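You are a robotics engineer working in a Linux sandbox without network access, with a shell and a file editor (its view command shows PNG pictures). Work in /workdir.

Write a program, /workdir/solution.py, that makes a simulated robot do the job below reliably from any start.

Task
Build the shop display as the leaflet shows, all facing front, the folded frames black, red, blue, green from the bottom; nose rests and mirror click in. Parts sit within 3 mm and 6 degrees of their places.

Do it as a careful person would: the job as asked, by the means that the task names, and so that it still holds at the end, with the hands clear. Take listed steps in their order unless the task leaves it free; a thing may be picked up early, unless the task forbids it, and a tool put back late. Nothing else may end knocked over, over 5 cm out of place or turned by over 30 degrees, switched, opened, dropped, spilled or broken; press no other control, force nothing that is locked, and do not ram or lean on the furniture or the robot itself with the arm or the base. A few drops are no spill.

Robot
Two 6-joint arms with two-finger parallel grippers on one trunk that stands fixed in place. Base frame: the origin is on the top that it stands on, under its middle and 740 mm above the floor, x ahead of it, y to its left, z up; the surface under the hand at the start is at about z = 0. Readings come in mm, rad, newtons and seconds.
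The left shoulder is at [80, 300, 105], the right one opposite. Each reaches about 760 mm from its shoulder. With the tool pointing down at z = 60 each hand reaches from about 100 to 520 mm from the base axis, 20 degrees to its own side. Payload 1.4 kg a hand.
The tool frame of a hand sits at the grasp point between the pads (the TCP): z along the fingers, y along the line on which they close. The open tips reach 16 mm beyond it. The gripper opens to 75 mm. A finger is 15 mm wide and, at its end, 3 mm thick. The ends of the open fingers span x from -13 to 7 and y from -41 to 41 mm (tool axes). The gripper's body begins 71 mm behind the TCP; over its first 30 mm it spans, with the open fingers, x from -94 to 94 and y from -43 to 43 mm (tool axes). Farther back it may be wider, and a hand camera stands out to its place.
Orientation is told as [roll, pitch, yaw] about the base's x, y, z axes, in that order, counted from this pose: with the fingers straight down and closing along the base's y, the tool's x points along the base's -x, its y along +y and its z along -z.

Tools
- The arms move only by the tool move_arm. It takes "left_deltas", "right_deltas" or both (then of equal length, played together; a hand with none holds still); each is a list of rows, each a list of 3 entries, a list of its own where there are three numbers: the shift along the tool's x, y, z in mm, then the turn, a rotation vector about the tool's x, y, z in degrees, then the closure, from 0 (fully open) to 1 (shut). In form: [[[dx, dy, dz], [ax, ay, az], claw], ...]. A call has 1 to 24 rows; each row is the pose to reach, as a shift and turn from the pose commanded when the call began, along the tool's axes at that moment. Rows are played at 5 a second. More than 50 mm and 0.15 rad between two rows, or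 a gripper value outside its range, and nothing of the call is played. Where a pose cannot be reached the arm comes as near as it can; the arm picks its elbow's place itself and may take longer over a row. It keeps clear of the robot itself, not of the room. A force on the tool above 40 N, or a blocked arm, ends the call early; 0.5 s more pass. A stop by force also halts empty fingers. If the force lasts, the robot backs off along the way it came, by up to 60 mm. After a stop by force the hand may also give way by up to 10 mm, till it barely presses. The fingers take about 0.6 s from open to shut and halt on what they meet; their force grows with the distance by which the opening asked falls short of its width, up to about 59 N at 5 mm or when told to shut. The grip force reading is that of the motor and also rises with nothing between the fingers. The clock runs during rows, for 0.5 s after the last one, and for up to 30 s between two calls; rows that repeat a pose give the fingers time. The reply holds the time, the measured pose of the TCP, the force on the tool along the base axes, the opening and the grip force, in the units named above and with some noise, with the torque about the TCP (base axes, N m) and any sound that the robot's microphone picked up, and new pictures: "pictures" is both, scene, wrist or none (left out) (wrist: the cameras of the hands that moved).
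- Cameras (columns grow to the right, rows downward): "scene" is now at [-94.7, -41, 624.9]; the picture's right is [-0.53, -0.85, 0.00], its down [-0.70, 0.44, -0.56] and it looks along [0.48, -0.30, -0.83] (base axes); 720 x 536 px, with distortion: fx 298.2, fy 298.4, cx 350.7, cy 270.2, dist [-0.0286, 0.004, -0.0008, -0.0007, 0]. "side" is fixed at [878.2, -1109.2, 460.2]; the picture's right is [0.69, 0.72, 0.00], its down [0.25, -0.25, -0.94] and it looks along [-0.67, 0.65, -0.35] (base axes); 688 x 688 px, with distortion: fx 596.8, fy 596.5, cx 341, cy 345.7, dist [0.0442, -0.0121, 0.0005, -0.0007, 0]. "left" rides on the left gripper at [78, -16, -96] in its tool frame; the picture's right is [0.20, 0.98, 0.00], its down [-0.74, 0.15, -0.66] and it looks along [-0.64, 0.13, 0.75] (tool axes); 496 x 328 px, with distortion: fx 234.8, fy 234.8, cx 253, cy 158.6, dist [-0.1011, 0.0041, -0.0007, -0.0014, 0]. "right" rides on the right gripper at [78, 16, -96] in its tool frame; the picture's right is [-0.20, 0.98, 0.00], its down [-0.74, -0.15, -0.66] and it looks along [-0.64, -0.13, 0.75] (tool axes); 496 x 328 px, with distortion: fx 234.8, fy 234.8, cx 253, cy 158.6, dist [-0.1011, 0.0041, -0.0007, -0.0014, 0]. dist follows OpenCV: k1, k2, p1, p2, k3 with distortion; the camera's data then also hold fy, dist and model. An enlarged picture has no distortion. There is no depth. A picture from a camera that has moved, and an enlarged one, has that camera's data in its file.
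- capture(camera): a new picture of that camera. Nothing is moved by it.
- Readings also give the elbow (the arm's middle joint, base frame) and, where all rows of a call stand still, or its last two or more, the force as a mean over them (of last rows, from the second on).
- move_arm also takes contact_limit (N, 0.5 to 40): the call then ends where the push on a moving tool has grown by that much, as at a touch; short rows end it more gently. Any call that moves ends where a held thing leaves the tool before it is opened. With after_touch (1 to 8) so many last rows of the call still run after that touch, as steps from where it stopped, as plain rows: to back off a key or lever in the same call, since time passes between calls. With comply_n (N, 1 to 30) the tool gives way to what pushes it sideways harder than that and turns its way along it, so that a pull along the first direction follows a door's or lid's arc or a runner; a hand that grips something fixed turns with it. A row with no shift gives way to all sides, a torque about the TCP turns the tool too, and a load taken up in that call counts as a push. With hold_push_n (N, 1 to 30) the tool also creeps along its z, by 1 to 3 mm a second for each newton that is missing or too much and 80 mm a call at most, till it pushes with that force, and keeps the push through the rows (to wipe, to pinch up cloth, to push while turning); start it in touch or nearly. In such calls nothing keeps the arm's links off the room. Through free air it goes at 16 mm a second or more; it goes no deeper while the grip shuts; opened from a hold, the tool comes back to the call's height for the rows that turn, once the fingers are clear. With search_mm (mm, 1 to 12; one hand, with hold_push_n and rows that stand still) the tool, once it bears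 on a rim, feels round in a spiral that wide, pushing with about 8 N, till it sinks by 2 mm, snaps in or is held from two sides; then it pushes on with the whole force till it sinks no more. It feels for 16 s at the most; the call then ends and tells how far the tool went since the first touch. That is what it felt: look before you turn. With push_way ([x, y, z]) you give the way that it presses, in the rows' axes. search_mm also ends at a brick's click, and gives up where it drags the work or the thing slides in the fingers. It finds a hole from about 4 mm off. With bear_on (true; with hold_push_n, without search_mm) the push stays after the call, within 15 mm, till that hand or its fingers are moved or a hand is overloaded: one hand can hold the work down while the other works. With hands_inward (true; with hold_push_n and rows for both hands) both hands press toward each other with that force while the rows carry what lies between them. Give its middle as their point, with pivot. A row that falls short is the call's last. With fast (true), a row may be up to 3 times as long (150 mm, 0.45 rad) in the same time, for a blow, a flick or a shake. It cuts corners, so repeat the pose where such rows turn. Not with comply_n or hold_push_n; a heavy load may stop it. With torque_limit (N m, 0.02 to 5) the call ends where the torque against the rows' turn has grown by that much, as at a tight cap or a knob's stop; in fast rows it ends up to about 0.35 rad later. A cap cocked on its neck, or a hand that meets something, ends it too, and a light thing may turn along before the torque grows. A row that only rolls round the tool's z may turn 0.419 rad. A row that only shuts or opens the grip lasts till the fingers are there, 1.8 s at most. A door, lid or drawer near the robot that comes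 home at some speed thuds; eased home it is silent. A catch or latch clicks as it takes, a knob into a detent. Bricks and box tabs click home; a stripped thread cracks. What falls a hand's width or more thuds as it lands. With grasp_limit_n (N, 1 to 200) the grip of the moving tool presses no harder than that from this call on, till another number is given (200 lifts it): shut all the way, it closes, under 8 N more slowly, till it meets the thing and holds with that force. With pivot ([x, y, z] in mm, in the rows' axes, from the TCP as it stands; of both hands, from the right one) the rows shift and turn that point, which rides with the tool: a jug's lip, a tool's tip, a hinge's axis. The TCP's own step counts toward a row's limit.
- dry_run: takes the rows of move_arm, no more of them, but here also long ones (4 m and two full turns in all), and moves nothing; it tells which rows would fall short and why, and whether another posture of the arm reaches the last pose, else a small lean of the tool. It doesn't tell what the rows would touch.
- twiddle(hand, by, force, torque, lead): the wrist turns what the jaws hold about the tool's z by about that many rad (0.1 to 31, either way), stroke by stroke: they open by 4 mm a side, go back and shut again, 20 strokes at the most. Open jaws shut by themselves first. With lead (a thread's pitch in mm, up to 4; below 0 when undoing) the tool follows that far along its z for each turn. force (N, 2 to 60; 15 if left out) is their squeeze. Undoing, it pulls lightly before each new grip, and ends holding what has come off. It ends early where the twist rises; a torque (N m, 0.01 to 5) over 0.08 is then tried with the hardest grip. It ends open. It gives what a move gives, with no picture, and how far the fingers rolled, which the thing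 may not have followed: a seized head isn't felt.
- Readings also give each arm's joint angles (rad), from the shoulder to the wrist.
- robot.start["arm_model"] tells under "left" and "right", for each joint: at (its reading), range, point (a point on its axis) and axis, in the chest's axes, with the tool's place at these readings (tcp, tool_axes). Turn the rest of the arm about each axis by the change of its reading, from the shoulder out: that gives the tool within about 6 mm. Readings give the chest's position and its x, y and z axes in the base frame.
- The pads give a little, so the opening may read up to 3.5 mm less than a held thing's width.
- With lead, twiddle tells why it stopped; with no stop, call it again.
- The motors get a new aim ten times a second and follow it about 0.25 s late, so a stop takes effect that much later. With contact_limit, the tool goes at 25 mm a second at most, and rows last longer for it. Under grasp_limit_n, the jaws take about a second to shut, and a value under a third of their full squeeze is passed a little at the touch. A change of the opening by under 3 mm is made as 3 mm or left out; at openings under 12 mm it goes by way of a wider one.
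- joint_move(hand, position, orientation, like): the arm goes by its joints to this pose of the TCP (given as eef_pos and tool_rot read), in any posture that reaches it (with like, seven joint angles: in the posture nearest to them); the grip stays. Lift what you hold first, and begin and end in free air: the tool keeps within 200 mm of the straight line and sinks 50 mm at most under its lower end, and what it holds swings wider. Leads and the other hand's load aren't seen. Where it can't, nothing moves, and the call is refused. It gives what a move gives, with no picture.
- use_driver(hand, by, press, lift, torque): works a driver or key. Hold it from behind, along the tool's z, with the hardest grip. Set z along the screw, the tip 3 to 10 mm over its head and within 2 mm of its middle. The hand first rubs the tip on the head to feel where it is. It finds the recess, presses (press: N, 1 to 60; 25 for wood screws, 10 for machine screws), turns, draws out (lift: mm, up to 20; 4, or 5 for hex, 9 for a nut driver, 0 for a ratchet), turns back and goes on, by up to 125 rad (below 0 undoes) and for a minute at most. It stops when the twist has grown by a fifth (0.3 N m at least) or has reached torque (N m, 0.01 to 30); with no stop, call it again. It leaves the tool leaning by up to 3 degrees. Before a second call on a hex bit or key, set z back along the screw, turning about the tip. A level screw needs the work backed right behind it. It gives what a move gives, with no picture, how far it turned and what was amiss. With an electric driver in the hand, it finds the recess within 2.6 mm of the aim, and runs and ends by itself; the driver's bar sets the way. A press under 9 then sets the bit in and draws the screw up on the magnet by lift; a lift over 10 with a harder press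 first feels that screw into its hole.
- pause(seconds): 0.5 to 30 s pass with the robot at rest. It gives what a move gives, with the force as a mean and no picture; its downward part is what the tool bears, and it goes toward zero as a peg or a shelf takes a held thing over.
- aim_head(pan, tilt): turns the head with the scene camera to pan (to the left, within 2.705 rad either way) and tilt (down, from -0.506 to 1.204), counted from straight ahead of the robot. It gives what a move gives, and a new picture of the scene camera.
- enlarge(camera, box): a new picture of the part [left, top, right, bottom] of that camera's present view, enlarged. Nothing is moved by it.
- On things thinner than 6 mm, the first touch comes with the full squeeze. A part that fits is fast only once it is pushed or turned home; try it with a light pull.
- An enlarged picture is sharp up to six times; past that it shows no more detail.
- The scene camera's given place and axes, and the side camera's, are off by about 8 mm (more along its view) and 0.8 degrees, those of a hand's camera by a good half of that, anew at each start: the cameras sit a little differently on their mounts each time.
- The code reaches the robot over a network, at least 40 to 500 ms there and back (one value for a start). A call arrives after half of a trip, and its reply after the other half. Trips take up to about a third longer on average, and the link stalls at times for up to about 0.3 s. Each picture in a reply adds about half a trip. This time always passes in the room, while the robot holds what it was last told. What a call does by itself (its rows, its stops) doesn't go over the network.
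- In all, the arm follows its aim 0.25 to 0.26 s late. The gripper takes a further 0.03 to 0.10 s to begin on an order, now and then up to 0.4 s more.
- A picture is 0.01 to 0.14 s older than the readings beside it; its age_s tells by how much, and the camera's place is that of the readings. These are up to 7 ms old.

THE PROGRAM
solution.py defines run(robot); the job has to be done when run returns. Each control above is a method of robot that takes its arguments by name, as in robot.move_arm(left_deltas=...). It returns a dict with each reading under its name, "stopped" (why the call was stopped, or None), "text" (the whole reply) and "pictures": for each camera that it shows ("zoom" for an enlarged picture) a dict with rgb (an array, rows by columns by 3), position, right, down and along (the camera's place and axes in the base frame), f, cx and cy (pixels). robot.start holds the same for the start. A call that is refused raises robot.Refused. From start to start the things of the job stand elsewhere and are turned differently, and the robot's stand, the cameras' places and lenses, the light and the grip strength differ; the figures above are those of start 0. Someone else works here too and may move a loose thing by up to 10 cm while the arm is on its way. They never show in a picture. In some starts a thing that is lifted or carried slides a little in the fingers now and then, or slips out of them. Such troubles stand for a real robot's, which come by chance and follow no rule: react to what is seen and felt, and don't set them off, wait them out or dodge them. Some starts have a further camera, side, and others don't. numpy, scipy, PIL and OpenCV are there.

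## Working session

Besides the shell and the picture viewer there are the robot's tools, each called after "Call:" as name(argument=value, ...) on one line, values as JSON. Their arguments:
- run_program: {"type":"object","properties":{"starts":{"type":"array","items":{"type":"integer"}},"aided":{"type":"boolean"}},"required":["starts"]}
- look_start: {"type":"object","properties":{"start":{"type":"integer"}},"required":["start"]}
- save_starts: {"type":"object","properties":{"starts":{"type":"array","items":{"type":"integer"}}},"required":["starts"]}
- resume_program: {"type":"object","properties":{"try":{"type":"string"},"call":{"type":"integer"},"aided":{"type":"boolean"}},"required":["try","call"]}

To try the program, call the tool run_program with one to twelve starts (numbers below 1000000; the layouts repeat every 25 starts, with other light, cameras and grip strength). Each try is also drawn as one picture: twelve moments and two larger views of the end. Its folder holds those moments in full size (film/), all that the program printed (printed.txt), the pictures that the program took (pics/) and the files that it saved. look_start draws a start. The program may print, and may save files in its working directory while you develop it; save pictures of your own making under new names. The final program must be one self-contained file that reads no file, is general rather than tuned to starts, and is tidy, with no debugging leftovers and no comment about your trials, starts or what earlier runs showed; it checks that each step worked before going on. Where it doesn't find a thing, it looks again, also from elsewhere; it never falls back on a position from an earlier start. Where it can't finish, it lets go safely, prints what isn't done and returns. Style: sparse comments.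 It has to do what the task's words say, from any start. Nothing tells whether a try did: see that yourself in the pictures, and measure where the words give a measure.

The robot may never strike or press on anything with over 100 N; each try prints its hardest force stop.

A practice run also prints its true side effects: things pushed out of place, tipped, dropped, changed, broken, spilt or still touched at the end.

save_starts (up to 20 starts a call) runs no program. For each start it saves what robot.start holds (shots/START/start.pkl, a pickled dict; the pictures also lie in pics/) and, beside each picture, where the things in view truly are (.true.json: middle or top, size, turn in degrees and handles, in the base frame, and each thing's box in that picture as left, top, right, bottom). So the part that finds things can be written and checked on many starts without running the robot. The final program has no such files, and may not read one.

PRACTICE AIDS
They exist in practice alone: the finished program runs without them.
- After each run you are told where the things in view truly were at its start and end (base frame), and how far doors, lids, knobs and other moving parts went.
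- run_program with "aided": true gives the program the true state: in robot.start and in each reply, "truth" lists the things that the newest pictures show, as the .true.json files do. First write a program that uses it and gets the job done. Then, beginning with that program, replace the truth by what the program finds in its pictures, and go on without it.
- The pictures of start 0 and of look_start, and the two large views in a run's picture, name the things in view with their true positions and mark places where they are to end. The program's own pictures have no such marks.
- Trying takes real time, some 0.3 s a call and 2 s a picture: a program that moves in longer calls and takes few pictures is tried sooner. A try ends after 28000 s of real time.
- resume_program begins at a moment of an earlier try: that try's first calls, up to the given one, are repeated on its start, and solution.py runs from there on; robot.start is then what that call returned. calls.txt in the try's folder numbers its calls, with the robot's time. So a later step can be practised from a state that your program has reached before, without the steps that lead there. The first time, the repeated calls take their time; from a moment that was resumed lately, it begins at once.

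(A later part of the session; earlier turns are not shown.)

```bash
cd /workdir && cat src/a_kin.py src/b_vision.py
```

```text
import contextlib
import itertools
import math
from collections import Counter, namedtuple

import numpy as np
import cv2
from scipy.spatial.transform import Rotation

UP = np.array([0, 0, 1.0])
DOWN = np.diag([-1.0, 1.0, -1.0])
MOVING = [0, 1, 3, 4, 5, 6]
REFERENCE = np.array([0, 0, math.pi / 2, 0, math.pi / 2, 0])


def unit(v):
    v = np.asarray(v, float)
    return v / np.linalg.norm(v)


def rot(v):
    return cv2.Rodrigues(np.asarray(v, float).reshape(3))[0]


def rotvec(R):
    return Rotation.from_matrix(R).as_rotvec()


def rx(deg):
    return rot([math.radians(deg), 0, 0])


def ry(deg):
    return rot([0, math.radians(deg), 0])


def rz(deg):
    return rot([0, 0, math.radians(deg)])


def pose(p=(0, 0, 0), R=None):
    T = np.eye(4)
    T[:3, 3] = p
    if R is not None:
        T[:3, :3] = R
    return T


def inv(T):
    return pose(-T[:3, :3].T @ T[:3, 3], T[:3, :3].T)


def apply(T, p):
    return np.asarray(p, float) @ T[:3, :3].T + T[:3, 3]


def ortho(R):
    u, _, v = np.linalg.svd(R)
    return u @ v


def gap(A, B):
    """Shift and turn that lead from pose A to pose B, in their common frame."""
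    return np.r_[B[:3, 3] - A[:3, 3], rotvec(B[:3, :3] @ A[:3, :3].T)]


def nudge(T, d):
    return pose(T[:3, 3] + d[:3], rot(d[3:]) @ T[:3, :3])


def raised(T, height):
    return pose(UP * height) @ T


def backed(T, distance):
    return T @ pose([0, 0, -distance])


def heading(T):
    return math.degrees(math.atan2(T[1, 0] - T[0, 1], T[0, 0] + T[1, 1]))


class Chain:
    """Kinematics of one arm."""

    def __init__(self, model, chest):
        self.at = np.array(model['at'])[MOVING]
        low, high = np.array(model['range'])[MOVING].T
        self.low, self.high = np.maximum(low, [-2, -1.3, 0.55, -1, 0.65, -3]), np.minimum(high, [2, 2, 2.55, 2, 2.5, 3])
        self.point = np.array(model['point'])[MOVING] + chest
        self.axis = np.array([unit(model['axis'][i]) for i in MOVING])
        self.tool = pose(np.array(model['tcp']) + chest, ortho(np.array(model['tool_axes']).T))

    def links(self, q):
        """How each link has moved from where it lies at the model's own readings."""
        T, links = np.eye(4), []
        for p, a, d in zip(self.point, self.axis, q - self.at):
            R = rot(a * d)
            T = T @ pose(p - R @ p, R)
            links.append(T)
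        return np.array(links)

    def frames(self, q):
        links = self.links(q)
        turn = links[:, :3, :3]
        return links[5] @ self.tool, np.einsum('jab,jb->ja', turn, self.point) + links[:, :3, 3], np.einsum('jab,jb->ja', turn, self.axis)

    def fk(self, q):
        return self.frames(q)[0]

    def jacobian(self, q):
        T, points, axes = self.frames(q)
        return T, np.vstack([np.cross(axes, T[:3, 3] - points).T, axes.T])

    def ik(self, goal, q):
        """Joint angles nearest to the goal, and the miss in mm (a degree counts as one)."""
        weight = np.array([1, 1, 1, 57, 57, 57.0])
        q = np.array(q, float)
        for _ in range(30):
            T, J = self.jacobian(q)
            e = gap(T, goal) * weight
            J = J * weight[:, None]
            step = np.linalg.solve(J.T @ J + 20 * np.eye(6), J.T @ e)
            held = ((q <= self.low) & (step < 0)) | ((q >= self.high) & (step > 0))
            if held.any():
                J[:, held] = 0
                step = np.linalg.solve(J.T @ J + 20 * np.eye(6), J.T @ e)
            size = np.abs(step).max()
            q = np.clip(q + step * min(1, 0.3 / max(size, 1e-9)), self.low, self.high)
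            if size < 1e-5:
                break
        return q, float(np.linalg.norm(gap(self.fk(q), goal) * weight))

    def solve(self, goal):
        """Like ik, from an elbow-up posture that faces the goal."""
        wrist = apply(goal, [-44, 0, -170]) - self.point[0]
        turn = math.atan2(wrist[1], wrist[0]) * self.axis[0][2]
        q = np.array([turn, 0.4, 1.3, 1.0, 1.57, 0.0])
        T, _, axes = self.frames(q)
        q[5] = np.clip(rotvec(goal[:3, :3] @ T[:3, :3].T) @ axes[5], -2, 2)
        return self.ik(goal, q)

    def margin(self, q):
        return float(min((q - self.low).min(), (self.high - q).min()))


# ---------------------------------------------------------------- solids and scenes

class Paint:
    """Rough colour of a material on level and on upright faces."""

    def __init__(self, top, side, creases=True, edges=True):
        self.top, self.side = np.array(top, float), np.array(side, float)
        self.creases, self.edges = creases, edges


BENCH = Paint((55, 130, 95), (55, 130, 95))
WHITE = Paint((220, 218, 210), (135, 135, 125))
WALNUT = Paint((110, 72, 52), (35, 22, 15))
BEECH = Paint((220, 170, 90), (150, 103, 40))
BRASS = Paint((195, 150, 45), (160, 120, 35), creases=False)
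FINGER = Paint((48, 48, 48), (42, 42, 42), creases=False)
UNKNOWN = Paint((0, 0, 0), (0, 0, 0), edges=False)


class Solid:
    """Convex body between two outlines with equally many corners."""

    def __init__(self, a, b, paint):
        a, b = np.array(a, float), np.array(b, float)
        n = len(a)
        a1, b1 = np.roll(a, -1, 0), np.roll(b, -1, 0)
        normals = np.vstack([np.cross(b1 - a, b - a1), np.cross(a - a[0], a1 - a[0]).sum(0),
                             np.cross(b - b[0], b1 - b[0]).sum(0)])
        normals /= np.linalg.norm(normals, axis=1, keepdims=True)
        on = np.vstack([(a + b + a1 + b1) / 4, a.mean(0), b.mean(0)])
        self.corners = np.vstack([a, b])
        self.centre = self.corners.mean(0)
        normals *= np.sign(((on - self.centre) * normals).sum(1))[:, None]
        self.normals, self.offsets = normals, (normals * on).sum(1)
        self.radius = np.linalg.norm(self.corners - self.centre, axis=1).max()
        i = np.arange(n)
        self.edges = np.concatenate([np.stack(e, 1) for e in ((a, a1), (b, b1), (a, b))])
        self.sides = np.concatenate([np.c_[i, i * 0 + n], np.c_[i, i * 0 + n + 1], np.c_[i, i - 1] % n])
        self.paint = paint


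def block(x0, x1, y0, y1, z0, z1, paint, inset0=0.0, inset1=0.0):
    def ring(z, d):
        return [(x0 + d, y0 + d, z), (x1 - d, y0 + d, z), (x1 - d, y1 - d, z), (x0 + d, y1 - d, z)]
    return Solid(ring(z0, inset0), ring(z1, inset1), paint)


def prism(outline, axis, lo, hi, paint):
    return Solid(np.insert(np.array(outline, float), axis, lo, 1), np.insert(np.array(outline, float), axis, hi, 1), paint)


def rod(p, q, radius, paint, n=12, up=(0.3, 0.5, 0.8)):
    """Prism from p to q; radius may be a pair (across, along up)."""
    p, q = np.array(p, float), np.array(q, float)
    u = unit(np.cross(q - p, up))
    v = unit(np.cross(u, q - p))
    a = (np.arange(n) + 0.5) * 2 * math.pi / n
    ru, rv = np.broadcast_to(radius, 2) / math.cos(math.pi / n)
    ring = np.outer(np.cos(a) * ru, u) + np.outer(np.sin(a) * rv, v)
    return Solid(p + ring, q + ring, paint)


def tube(points, radius, paint, up=(1, 0, 0), closed=False):
    """Six-sided bar through the points; radius is a pair (across, along up)."""
    points = np.array(points, float)
    ends = np.pad(points, ((1, 1), (0, 0)), 'wrap' if closed else 'edge')
    a, rings = np.arange(6) * math.pi / 3, []
    for p, along in zip(points, ends[2:] - ends[:-2]):
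        u = unit(np.cross(along, up))
        rings.append(p + np.outer(np.sin(a) * radius[0] / 0.866, u) + np.outer(np.cos(a) * radius[1], unit(np.cross(u, along))))
    return [Solid(a, b, paint) for a, b in zip(rings, rings[1:] + rings[:closed])]


def pierced(x0, x1, y0, y1, z0, z1, holes, paint):
    """Slab with holes (x0, x1, y0, y1) whose spans along y do not overlap unless they are equal."""
    solids, y = [], y0
    for span in sorted({h[2:] for h in holes}):
        solids.append(block(x0, x1, y, span[0], z0, z1, paint))
        x = x0
        for h in sorted(h for h in holes if h[2:] == span):
            solids.append(block(x, h[0], *span, z0, z1, paint))
            x = h[1]
        solids.append(block(x, x1, *span, z0, z1, paint))
        y = span[1]
    return solids + [block(x0, x1, y, y1, z0, z1, paint)]


class Shape:
    """Union of convex solids, packed for ray casting; a simpler hull may stand in for it in collision checks."""

    def __init__(self, solids, hull=None):
        self.hull = Shape(hull) if hull else self
        most = max(len(s.normals) for s in solids)
        fill = [np.minimum(np.arange(most), len(s.normals) - 1) for s in solids]
        self.normals = np.array([s.normals[i] for s, i in zip(solids, fill)])
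        self.offsets = np.array([s.offsets[i] for s, i in zip(solids, fill)])
        self.centres = np.array([s.centre for s in solids])
        self.radii = np.array([s.radius for s in solids])
        self.top = np.array([s.paint.top for s in solids])
        self.side = np.array([s.paint.side for s in solids])
        self.creases = np.array([s.paint.creases for s in solids])
        self.known = np.array([s.paint.edges for s in solids])
        self.edges = np.concatenate([s.edges for s in solids])
        self.edge_normals = np.concatenate([s.normals[s.sides] for s in solids])
        self.edge_known = np.concatenate([np.full(len(s.edges), s.paint.edges) for s in solids])
        self.corners = np.concatenate([s.corners for s in solids])
        self.low, self.high = self.corners.min(0), self.corners.max(0)
        self.middle, self.radius = (self.low + self.high) / 2, np.linalg.norm(self.high - self.low) / 2
        points = np.concatenate([np.linspace(a, b, int(np.linalg.norm(b - a) / 6) + 2) for a, b in self.edges])
        self.points = points[np.unique(np.round(points / 2), axis=0, return_index=True)[1]]

    def cast(self, origin, rays):
        """Distance, solid and face normal of the first hit of each unit ray."""
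        depth, solid, normal = np.full(len(rays), np.inf), np.zeros(len(rays), int), np.zeros((len(rays), 3))
        with np.errstate(divide='ignore', invalid='ignore'):
            a, b = (self.low - origin) / rays, (self.high - origin) / rays
            near = np.flatnonzero(np.maximum(np.minimum(a, b).max(1), 0) <= np.maximum(a, b).min(1))
            if not len(near):
                return depth, solid, normal
            to = self.centres - origin
            along = rays[near] @ to.T
            i, s = np.nonzero(((to ** 2).sum(1) - along ** 2 < self.radii ** 2) & (along > -self.radii))
            i = near[i]
            slope = np.einsum('pmk,pk->pm', self.normals[s], rays[i])
            t = (self.offsets - self.normals @ origin)[s] / slope
        enter = np.where(slope < 0, t, -np.inf)
        face = enter.argmax(1)
        first = enter[np.arange(len(i)), face]
        hit = np.flatnonzero((first > 1) & (first <= np.where(slope >= 0, t, np.inf).min(1)))
        hit = hit[np.argsort(-first[hit])]
        depth[i[hit]], solid[i[hit]], normal[i[hit]] = first[hit], s[hit], self.normals[s[hit], face[hit]]
        return depth, solid, normal

    def clearance(self, points, most):
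        """Lower bound of the least distance from the points to the shape, negative inside."""
        points = points[((points > self.low - most) & (points < self.high + most)).all(1)]
        planes = points @ self.normals.reshape(-1, 3).T - self.offsets.ravel()
        return planes.reshape(len(points), *self.offsets.shape).max(2).min(initial=most)


def distance(these, those, most):
    """Least distance, up to most, between two lists of (shape, pose); the bench counts among those."""
    least = min([most] + [(a.hull.corners @ A[2, :3]).min() + A[2, 3] for a, A in these])
    middles = [np.array([apply(T, s.middle) for s, T in group]).reshape(-1, 3) for group in (these, those)]
    radii = [np.array([s.radius for s, _ in group]) for group in (these, those)]
    near = np.linalg.norm(middles[0][:, None] - middles[1], axis=2) < radii[0][:, None] + radii[1] + most
    for i, j in zip(*np.nonzero(near)):
        a, b, T = these[i][0].hull, those[j][0].hull, inv(those[j][1]) @ these[i][1]
        corners = apply(T, a.corners)
        if (corners.min(0) < b.high + least).all() and (corners.max(0) > b.low - least).all():
            least = min(least, b.clearance(apply(T, a.points), most), a.clearance(apply(inv(T), b.points), most))
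        if least <= 0:
            break
    return least


def spread(shift, turn):
    """Covariance of a pose from its deviations in mm and degrees."""
    return np.diag(np.r_[np.broadcast_to(shift, 3), np.radians(np.broadcast_to(turn, 3))] ** 2)


def step_of(A, B):
    """Shift and turn from pose A to pose B in A's axes."""
    D = inv(A) @ B
    return np.r_[D[:3, 3], rotvec(D[:3, :3])]


def moved(T, d):
    return T @ pose(d[:3], rot(d[3:]))


class Node:
    """A rigid thing with a pose relative to its parent."""

    def __init__(self, name, shape=None, T=None, parent=None):
        self.name, self.shape = name, shape
        self.T, self.parent = np.eye(4) if T is None else T, parent

    def world(self):
        return self.T if self.parent is None else self.parent.world() @ self.T

    def line(self):
        return [self] + (self.parent.line() if self.parent else [])

    def attach(self, parent):
        W = self.world()
        self.parent, self.T = parent, W if parent is None else inv(parent.world()) @ W

    def placed(self):
        return self.shape, self.world()

    def sensitivity(self):
        return np.eye(6)

    def correct(self, step):
        self.T = moved(self.T, step)


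def trace(bodies, origin, rays):
    """What each ray meets first: distance, body (-1 for the bench), expected colour, and what is known of it."""
    with np.errstate(divide='ignore'):
        depth = np.where(rays[:, 2] < 0, -origin[2] / rays[:, 2], 1e4) + 3
    which, colour = np.full(len(rays), -1), np.tile(BENCH.top, (len(rays), 1))
    known, creases = np.ones(len(rays), bool), np.ones(len(rays), bool)
    for k, body in enumerate(bodies):
        W, shape = body.world(), body.shape
        d, solid, normal = shape.cast(apply(inv(W), origin), rays @ W[:3, :3])
        i = np.flatnonzero(d < depth)
        s = solid[i]
        lit = np.clip(normal[i] @ W[2, :3], -0.3, 1)[:, None]
        depth[i], which[i], known[i], creases[i] = d[i], k, shape.known[s], shape.creases[s]
        colour[i] = shape.side[s] + lit * (shape.top[s] - shape.side[s])
    return depth, which, colour, known, creases


# ---------------------------------------------------------------- pictures and pose fitting

def camera_pose(picture):
    return pose(picture['position'], ortho(np.array([picture['right'], picture['down'], picture['along']]).T))


class View:
    """A picture together with the node of the camera that took it."""

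    def __init__(self, picture, camera):
        self.camera = camera
        self.rgb = picture['rgb']
        self.smooth = cv2.GaussianBlur(self.rgb.astype(np.float32), (0, 0), 0.8)
        self.size = np.array(self.rgb.shape[1::-1])
        self.f = np.array([picture['f'], picture.get('fy', picture['f'])])
        self.centre = np.array([picture['cx'], picture['cy']]) - PIXEL_MIDDLE
        self.dist = np.array(picture.get('dist', np.zeros(5)), float)

    def project(self, points):
        """Pixel positions and depths of points in the base frame."""
        p = apply(inv(self.camera.world()), points)
        z = np.maximum(p[..., 2], 1.0)
        x, y = p[..., 0] / z, p[..., 1] / z
        k1, k2, p1, p2, _ = self.dist
        r2 = np.minimum(x * x + y * y, 3.5)
        s = 1 + k1 * r2 + k2 * r2 * r2
        uv = np.stack([x * s + 2 * p1 * x * y + p2 * (r2 + 2 * x * x), y * s + p1 * (r2 + 2 * y * y) + 2 * p2 * x * y], -1)
        return uv * self.f + self.centre, p[..., 2]

    def rays(self, uv):
        goal = (uv - self.centre) / self.f
        p = goal.copy()
        k1, k2, p1, p2, _ = self.dist
        for _ in range(12 if self.dist.any() else 0):
            x, y = p.T
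            r2 = np.minimum(x * x + y * y, 3.5)
            drift = np.c_[2 * p1 * x * y + p2 * (r2 + 2 * x * x), p1 * (r2 + 2 * y * y) + 2 * p2 * x * y]
            p = (goal - drift) / (1 + k1 * r2 + k2 * r2 * r2)[:, None]
        d = np.c_[p, np.ones(len(p))] @ self.camera.world()[:3, :3].T
        return d / np.linalg.norm(d, axis=1, keepdims=True)

    def inside(self, points, margin=3):
        uv, z = self.project(points)
        return (z > 15) & (uv > margin).all(-1) & (uv < self.size - 1 - margin).all(-1)

    def read(self, uv, image=None):
        uv = uv.astype(np.float32)
        return cv2.remap(self.smooth if image is None else image, uv[..., 0], uv[..., 1], cv2.INTER_LINEAR,
                         borderMode=cv2.BORDER_REPLICATE)


PIXEL_MIDDLE = 0.5
PLAIN = 0.85


def tone(rgb):
    return np.log(rgb + 30.0)


def hue(tones):
    """What a shadow leaves of a tone."""
    return tones - tones.mean(-1, keepdims=True)


def agreement(seen, expected):
    """From 0 to 1, how well each row of seen changes of tone matches its expected one."""
    size = np.linalg.norm(expected, axis=1, keepdims=True) + 1e-6
    part = np.einsum('nsc,nc->ns', seen, expected) / size
    return np.clip((part - 0.04) / (0.35 * size), 0, 1) * np.clip(part / (np.linalg.norm(seen, axis=2) + 1e-6), 0, 1) ** 3


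class Marks:
    """Points on the edges of one body that a view should show, with the colours expected beside them."""

    def __init__(self, view, body, bodies, spacing):
        self.view, self.body = view, body
        W, shape, eye = body.world(), body.shape, view.camera.world()[:3, 3]
        facing = np.einsum('ejk,ek->ej', shape.edge_normals, apply(inv(W), eye) - shape.edges.mean(1))
        edge = np.flatnonzero((facing.max(1) > 0) & shape.edge_known)
        ends, z = view.project(apply(W, shape.edges[edge]))
        length = np.linalg.norm(ends[:, 1] - ends[:, 0], axis=1)
        count = np.where((z.max(1) > 15) & (length > 2.5), np.clip(np.round(length / spacing), 1, 250), 0).astype(int)
        share = (np.arange(count.sum()) - np.repeat(np.cumsum(count) - count, count) + 0.5) / np.repeat(count, count)
        self.edge, self.share = np.repeat(edge, count), share
        self.keep(view.inside(apply(W, self.local())))
        points = apply(W, self.local())
        along = np.diff(shape.edges[self.edge], axis=1)[:, 0] @ W[:3, :3].T
        self.uv, z = view.project(points)
        tangent = view.project(points + 0.1 * along / np.linalg.norm(along, axis=1, keepdims=True))[0] - self.uv
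        self.normal = tangent[:, ::-1] * [1, -1] / np.maximum(np.linalg.norm(tangent, axis=1, keepdims=True), 1e-9)
        self.scale = z / view.f[0]
        n = len(points)
        rays = view.rays(np.concatenate([self.uv + k * self.normal for k in (-0.02, 0.02, -2, 2, -5, 5)]))
        depth, which, colour, known, creases = (v.reshape(6, n, *v.shape[1:]) for v in trace(bodies, eye, rays))
        own = which == bodies.index(body)
        touches = own[:2] & (np.abs(depth[:2] - np.linalg.norm(points - eye, axis=1)) < 0.6)
        sheer = np.linalg.norm(tone(colour[1]) - tone(colour[0]), axis=1)
        self.contrast = tone(colour[3]) - tone(colour[2])
        self.change = colour[3] - colour[2]
        steady = np.linalg.norm(tone(colour[2:4]) - tone(colour[:2]), axis=2).max(0) < 0.5 * sheer
        soft = own[:2].all(0) & ~creases[:2].any(0)
        self.keep(touches.any(0) & (sheer > 0.22) & steady & known.all(0) & ~soft)

    def keep(self, mask):
        for name in ('edge', 'share', 'uv', 'normal', 'scale', 'contrast', 'change'):
            if hasattr(self, name):
                setattr(self, name, getattr(self, name)[mask])

    def local(self, shape=None):
        ends = (shape or self.body.shape).edges[self.edge]
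        return ends[:, 0] + self.share[:, None] * (ends[:, 1] - ends[:, 0])

    def offsets(self, shape=None):
        """How far each mark has moved across its edge since it was laid, in pixels."""
        return ((self.view.project(apply(self.body.world(), self.local(shape)))[0] - self.uv) * self.normal).sum(1)

    def jacobian(self, free):
        points = apply(self.body.world(), self.local())
        uv = self.view.project(points)[0]
        g = np.stack([((self.view.project(points + 0.01 * e)[0] - uv) * self.normal).sum(1) / 0.01 for e in np.eye(3)], 1)
        self.pull = (g * self.scale[:, None] @ self.body.world()[:3, :3]) ** 2
        J = np.zeros((len(points), 6 * len(free)))
        for k, node in enumerate(free):
            sign = (node in self.body.line()) - (node in self.view.camera.line())
            if sign:
                W = node.world()
                J[:, 6 * k:6 * k + 6] = sign * np.c_[g @ W[:3, :3], np.cross(points - W[:3, 3], g) @ W[:3, :3]]
        return J

    def scan(self, reach):
        """How well the picture bears out each mark at every offset, and the best-placed offset near each."""
        s = np.arange(-reach - 2, reach + 3)
        line = self.uv[:, None] + s[None, :, None] * self.normal[:, None]
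        tangent = (self.normal[:, ::-1] * [1, -1])[:, None]
        profile = sum(self.view.read(line + k * tangent) for k in (-1.5, 0, 1.5)) / 3
        seen = tone(profile[:, 4:]) - tone(profile[:, :-4])
        quality, change = agreement(seen, self.contrast), profile[:, 2:] - profile[:, :-2]
        by_hue = agreement(hue(seen), hue(self.contrast)) * (np.linalg.norm(hue(self.contrast), axis=1, keepdims=True) > 0.4)
        quality = np.maximum(quality, 0.8 * by_hue)
        slope = np.linalg.norm(change, axis=2)
        before, here, after = slope[:, :-2], slope[:, 1:-1], slope[:, 2:]
        peak = (here >= before) & (here > after) & (here > 0) & ((line[:, 2:-2] > 1) & (line[:, 2:-2] < self.view.size - 2)).all(2)
        fine = np.clip(0.5 * (before - after) / np.minimum(before - 2 * here + after, -1e-6), -0.5, 0.5)
        return quality * peak, s[2:-2] + fine * peak


class Fit:
    """Moves the free nodes, within their joint uncertainty, till the edges of the shown bodies match the views."""

    def __init__(self, views, bodies, shown, free, cov):
        self.views, self.bodies, self.shown, self.free = views, bodies, shown, free
        self.start = [node.T.copy() for node in free]
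        self.before, self.cov, self.prior = cov, cov, np.linalg.inv(cov)
        self.marks, self.support, self.score = [], {}, 0.0

    def drift(self):
        return np.concatenate([step_of(T, node.T) for T, node in zip(self.start, self.free)])

    def shift(self, x):
        for k, node in enumerate(self.free):
            node.T = moved(node.T, x[6 * k:6 * k + 6])

    def undo(self):
        for T, node in zip(self.start, self.free):
            node.T = T.copy()

    def lay(self, spacing):
        marks = (Marks(v, b, self.bodies, spacing) for v in self.views for b in self.shown
                 if v.inside(apply(b.world(), b.shape.hull.points)).any())
        self.marks = [m for m in marks if len(m.edge)]
        return sum(len(m.edge) for m in self.marks) > 5

    def search(self, tries=1200):
        """Stochastic search of the whole uncertainty for the poses that most edges bear out."""
        if not self.lay(9):
            return
        rng = np.random.default_rng(len(self.marks))
        root = np.linalg.cholesky(self.before)
        J = np.vstack([m.jacobian(self.free) for m in self.marks]) @ root
        width = np.linalg.norm(J, axis=1)
        reach = int(np.clip(3 * np.percentile(width, 90), 6, 90))
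        quality = np.vstack([m.scan(reach)[0] for m in self.marks]).astype(np.float32)
        pick = rng.permutation(len(J))[:500]
        J, quality = J[pick], quality[pick]
        _, sizes, axes = np.linalg.svd(J, full_matrices=False)
        axes = axes[:int(np.clip((sizes > 0.6 * len(J) ** 0.5).sum(), 2, 12))]
        J, drift = J @ axes.T, axes @ np.linalg.solve(root, self.drift())
        size, best, blur = 1.0, np.zeros((1, len(axes))), max(np.median(width) / 4, 1.2)
        while True:
            field = quality.copy()
            for k in range(1, min(int(2.5 * blur), reach) + 1):
                near = np.float32(math.exp(-0.5 * (k / blur) ** 2))
                field[:, k:] = np.maximum(field[:, k:], near * quality[:, :-k])
                field[:, :-k] = np.maximum(field[:, :-k], near * quality[:, k:])
            for _ in range(2):
                x = best[rng.integers(len(best), size=tries)] + size * rng.standard_normal((tries, len(axes)))
                x[:len(best)] = best
                at = np.clip(np.rint(x @ J.T).astype(np.int32) + reach, 0, 2 * reach)
                score = field[np.arange(len(J)), at].sum(1) - 0.5 * ((x + drift) ** 2).sum(1)
                best = x[np.argsort(-score)[:tries // 40]]
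                size *= 0.7
            if blur <= 1.2:
                break
            blur = max(blur * 0.6, 1.2)
        self.shift(root @ axes.T @ best[0])

    def refine(self, reach=8, spacing=7):
        """Robust least squares on the nearest fitting edges."""
        self.support, self.score = {}, 0.0
        if not self.lay(spacing):
            return
        quality, where = (np.vstack(v) for v in zip(*[m.scan(reach) for m in self.marks]))
        J = np.vstack([m.jacobian(self.free) for m in self.marks])
        drift, x = self.drift(), np.zeros(J.shape[1])
        for blur in np.geomspace(reach / 2, 0.8, 9):
            miss = where - (J @ x)[:, None]
            like = quality / (1 + (miss / blur) ** 2) ** 2
            at = np.arange(len(J)), like.argmax(1)
            weight = like[at] / max(blur, 1.2) ** 2
            info = J.T @ (J * weight[:, None]) + self.prior
            x = np.linalg.solve(info, J.T @ (weight * where[at]) - self.prior @ drift)
        self.shift(x)
        self.cov = np.linalg.inv(info)
        good = (quality[at] > 0.25) & (np.abs(where[at] - J @ x) < 1.3)
        self.score = float(like[at].sum())
        for m, met in zip(self.marks, np.split(good, np.cumsum([len(m.edge) for m in self.marks]))):
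            plain = np.clip(np.linalg.norm(m.contrast, axis=1) / PLAIN, 0, 1) ** 2
            m.good, counts = met, np.c_[np.ones(len(met)), m.pull] * np.maximum(met, plain)[:, None]
            self.support[m.body] = self.support.get(m.body, 0) + np.array([met @ counts, counts.sum(0)])

    def laid(self, body):
        return self.support[body][1, 0] if body in self.support else 0

    def share(self, *bodies):
        """Share of the expected edge points of these bodies (or of all) that were found."""
        met, laid = sum((self.support.get(b, 0) for b in bodies or self.shown), np.zeros((2, 4)))[:, 0]
        return met / max(laid, 12)

    def firmness(self, body):
        """The like share among the points that pin the body along whichever of its axes is worst borne out."""
        met, laid = self.support.get(body, np.zeros((2, 4)))
        return min([self.share(body)] + list(1.25 * (met[1:] + 1.2) / (laid[1:] + 2)))


class Belief:
    """One covariance over the errors of the arms, the cameras and the things, narrowed by every fit."""

    def __init__(self):
        self.cov, self.spans = np.zeros((0, 0)), {}

    def reset(self, node, cov):
        """Forgets what was known of the node's error."""
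        if node not in self.spans:
            self.spans[node] = slice(len(self.cov), len(self.cov) + len(cov))
            self.cov = np.pad(self.cov, (0, len(cov)))
        self.cov[self.spans[node]] = self.cov[:, self.spans[node]] = 0
        self.loosen(node, cov)

    def loosen(self, node, cov):
        self.cov[self.spans[node], self.spans[node]] += cov

    def fade(self, node, keep, cov):
        """Lets the node's errors lose memory: so much of each is kept, the rest is drawn anew."""
        self.cov[self.spans[node]] *= keep[:, None]
        self.cov[:, self.spans[node]] *= keep
        self.loosen(node, cov * (1 - keep ** 2))

    def link(self, nodes):
        link = np.zeros((6 * len(nodes), len(self.cov)))
        for k, node in enumerate(nodes):
            link[6 * k:6 * k + 6, self.spans[node]] = node.sensitivity()
        return link

    def fit(self, views, bodies, shown):
        used = {node for end in shown + [v.camera for v in views] for node in end.line()}
        free = [node for node in self.spans if node in used]
        link = self.link(free)
        return Fit(views, bodies, shown, free, link @ self.cov @ link.T + np.kron(np.eye(len(free)), spread(0.12, 0.05)))

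    def accept(self, fit):
        drift = fit.drift()
        fit.undo()
        gain = self.cov @ self.link(fit.free).T @ fit.prior
        self.cov -= gain @ (fit.before - fit.cov) @ gain.T
        self.cov = (self.cov + self.cov.T) / 2
        step = gain @ drift
        for node, span in self.spans.items():
            node.correct(step[span])

    def doubt(self, body, other, point=(0, 0, 0)):
        """Standard deviations, along the base axes, of a point of the body relative to the other body."""
        p = apply(body.world(), point)
        nodes = [n for n in self.spans if (n in body.line()) != (n in other.line())]
        blocks = []
        for node in nodes:
            W = node.world()
            blocks.append(np.c_[W[:3, :3], np.cross(W[:3, :3].T, p - W[:3, 3]).T] * (1 if node in body.line() else -1))
        J = np.hstack(blocks) @ self.link(nodes)
        return np.sqrt(np.diag(J @ self.cov @ J.T))
```

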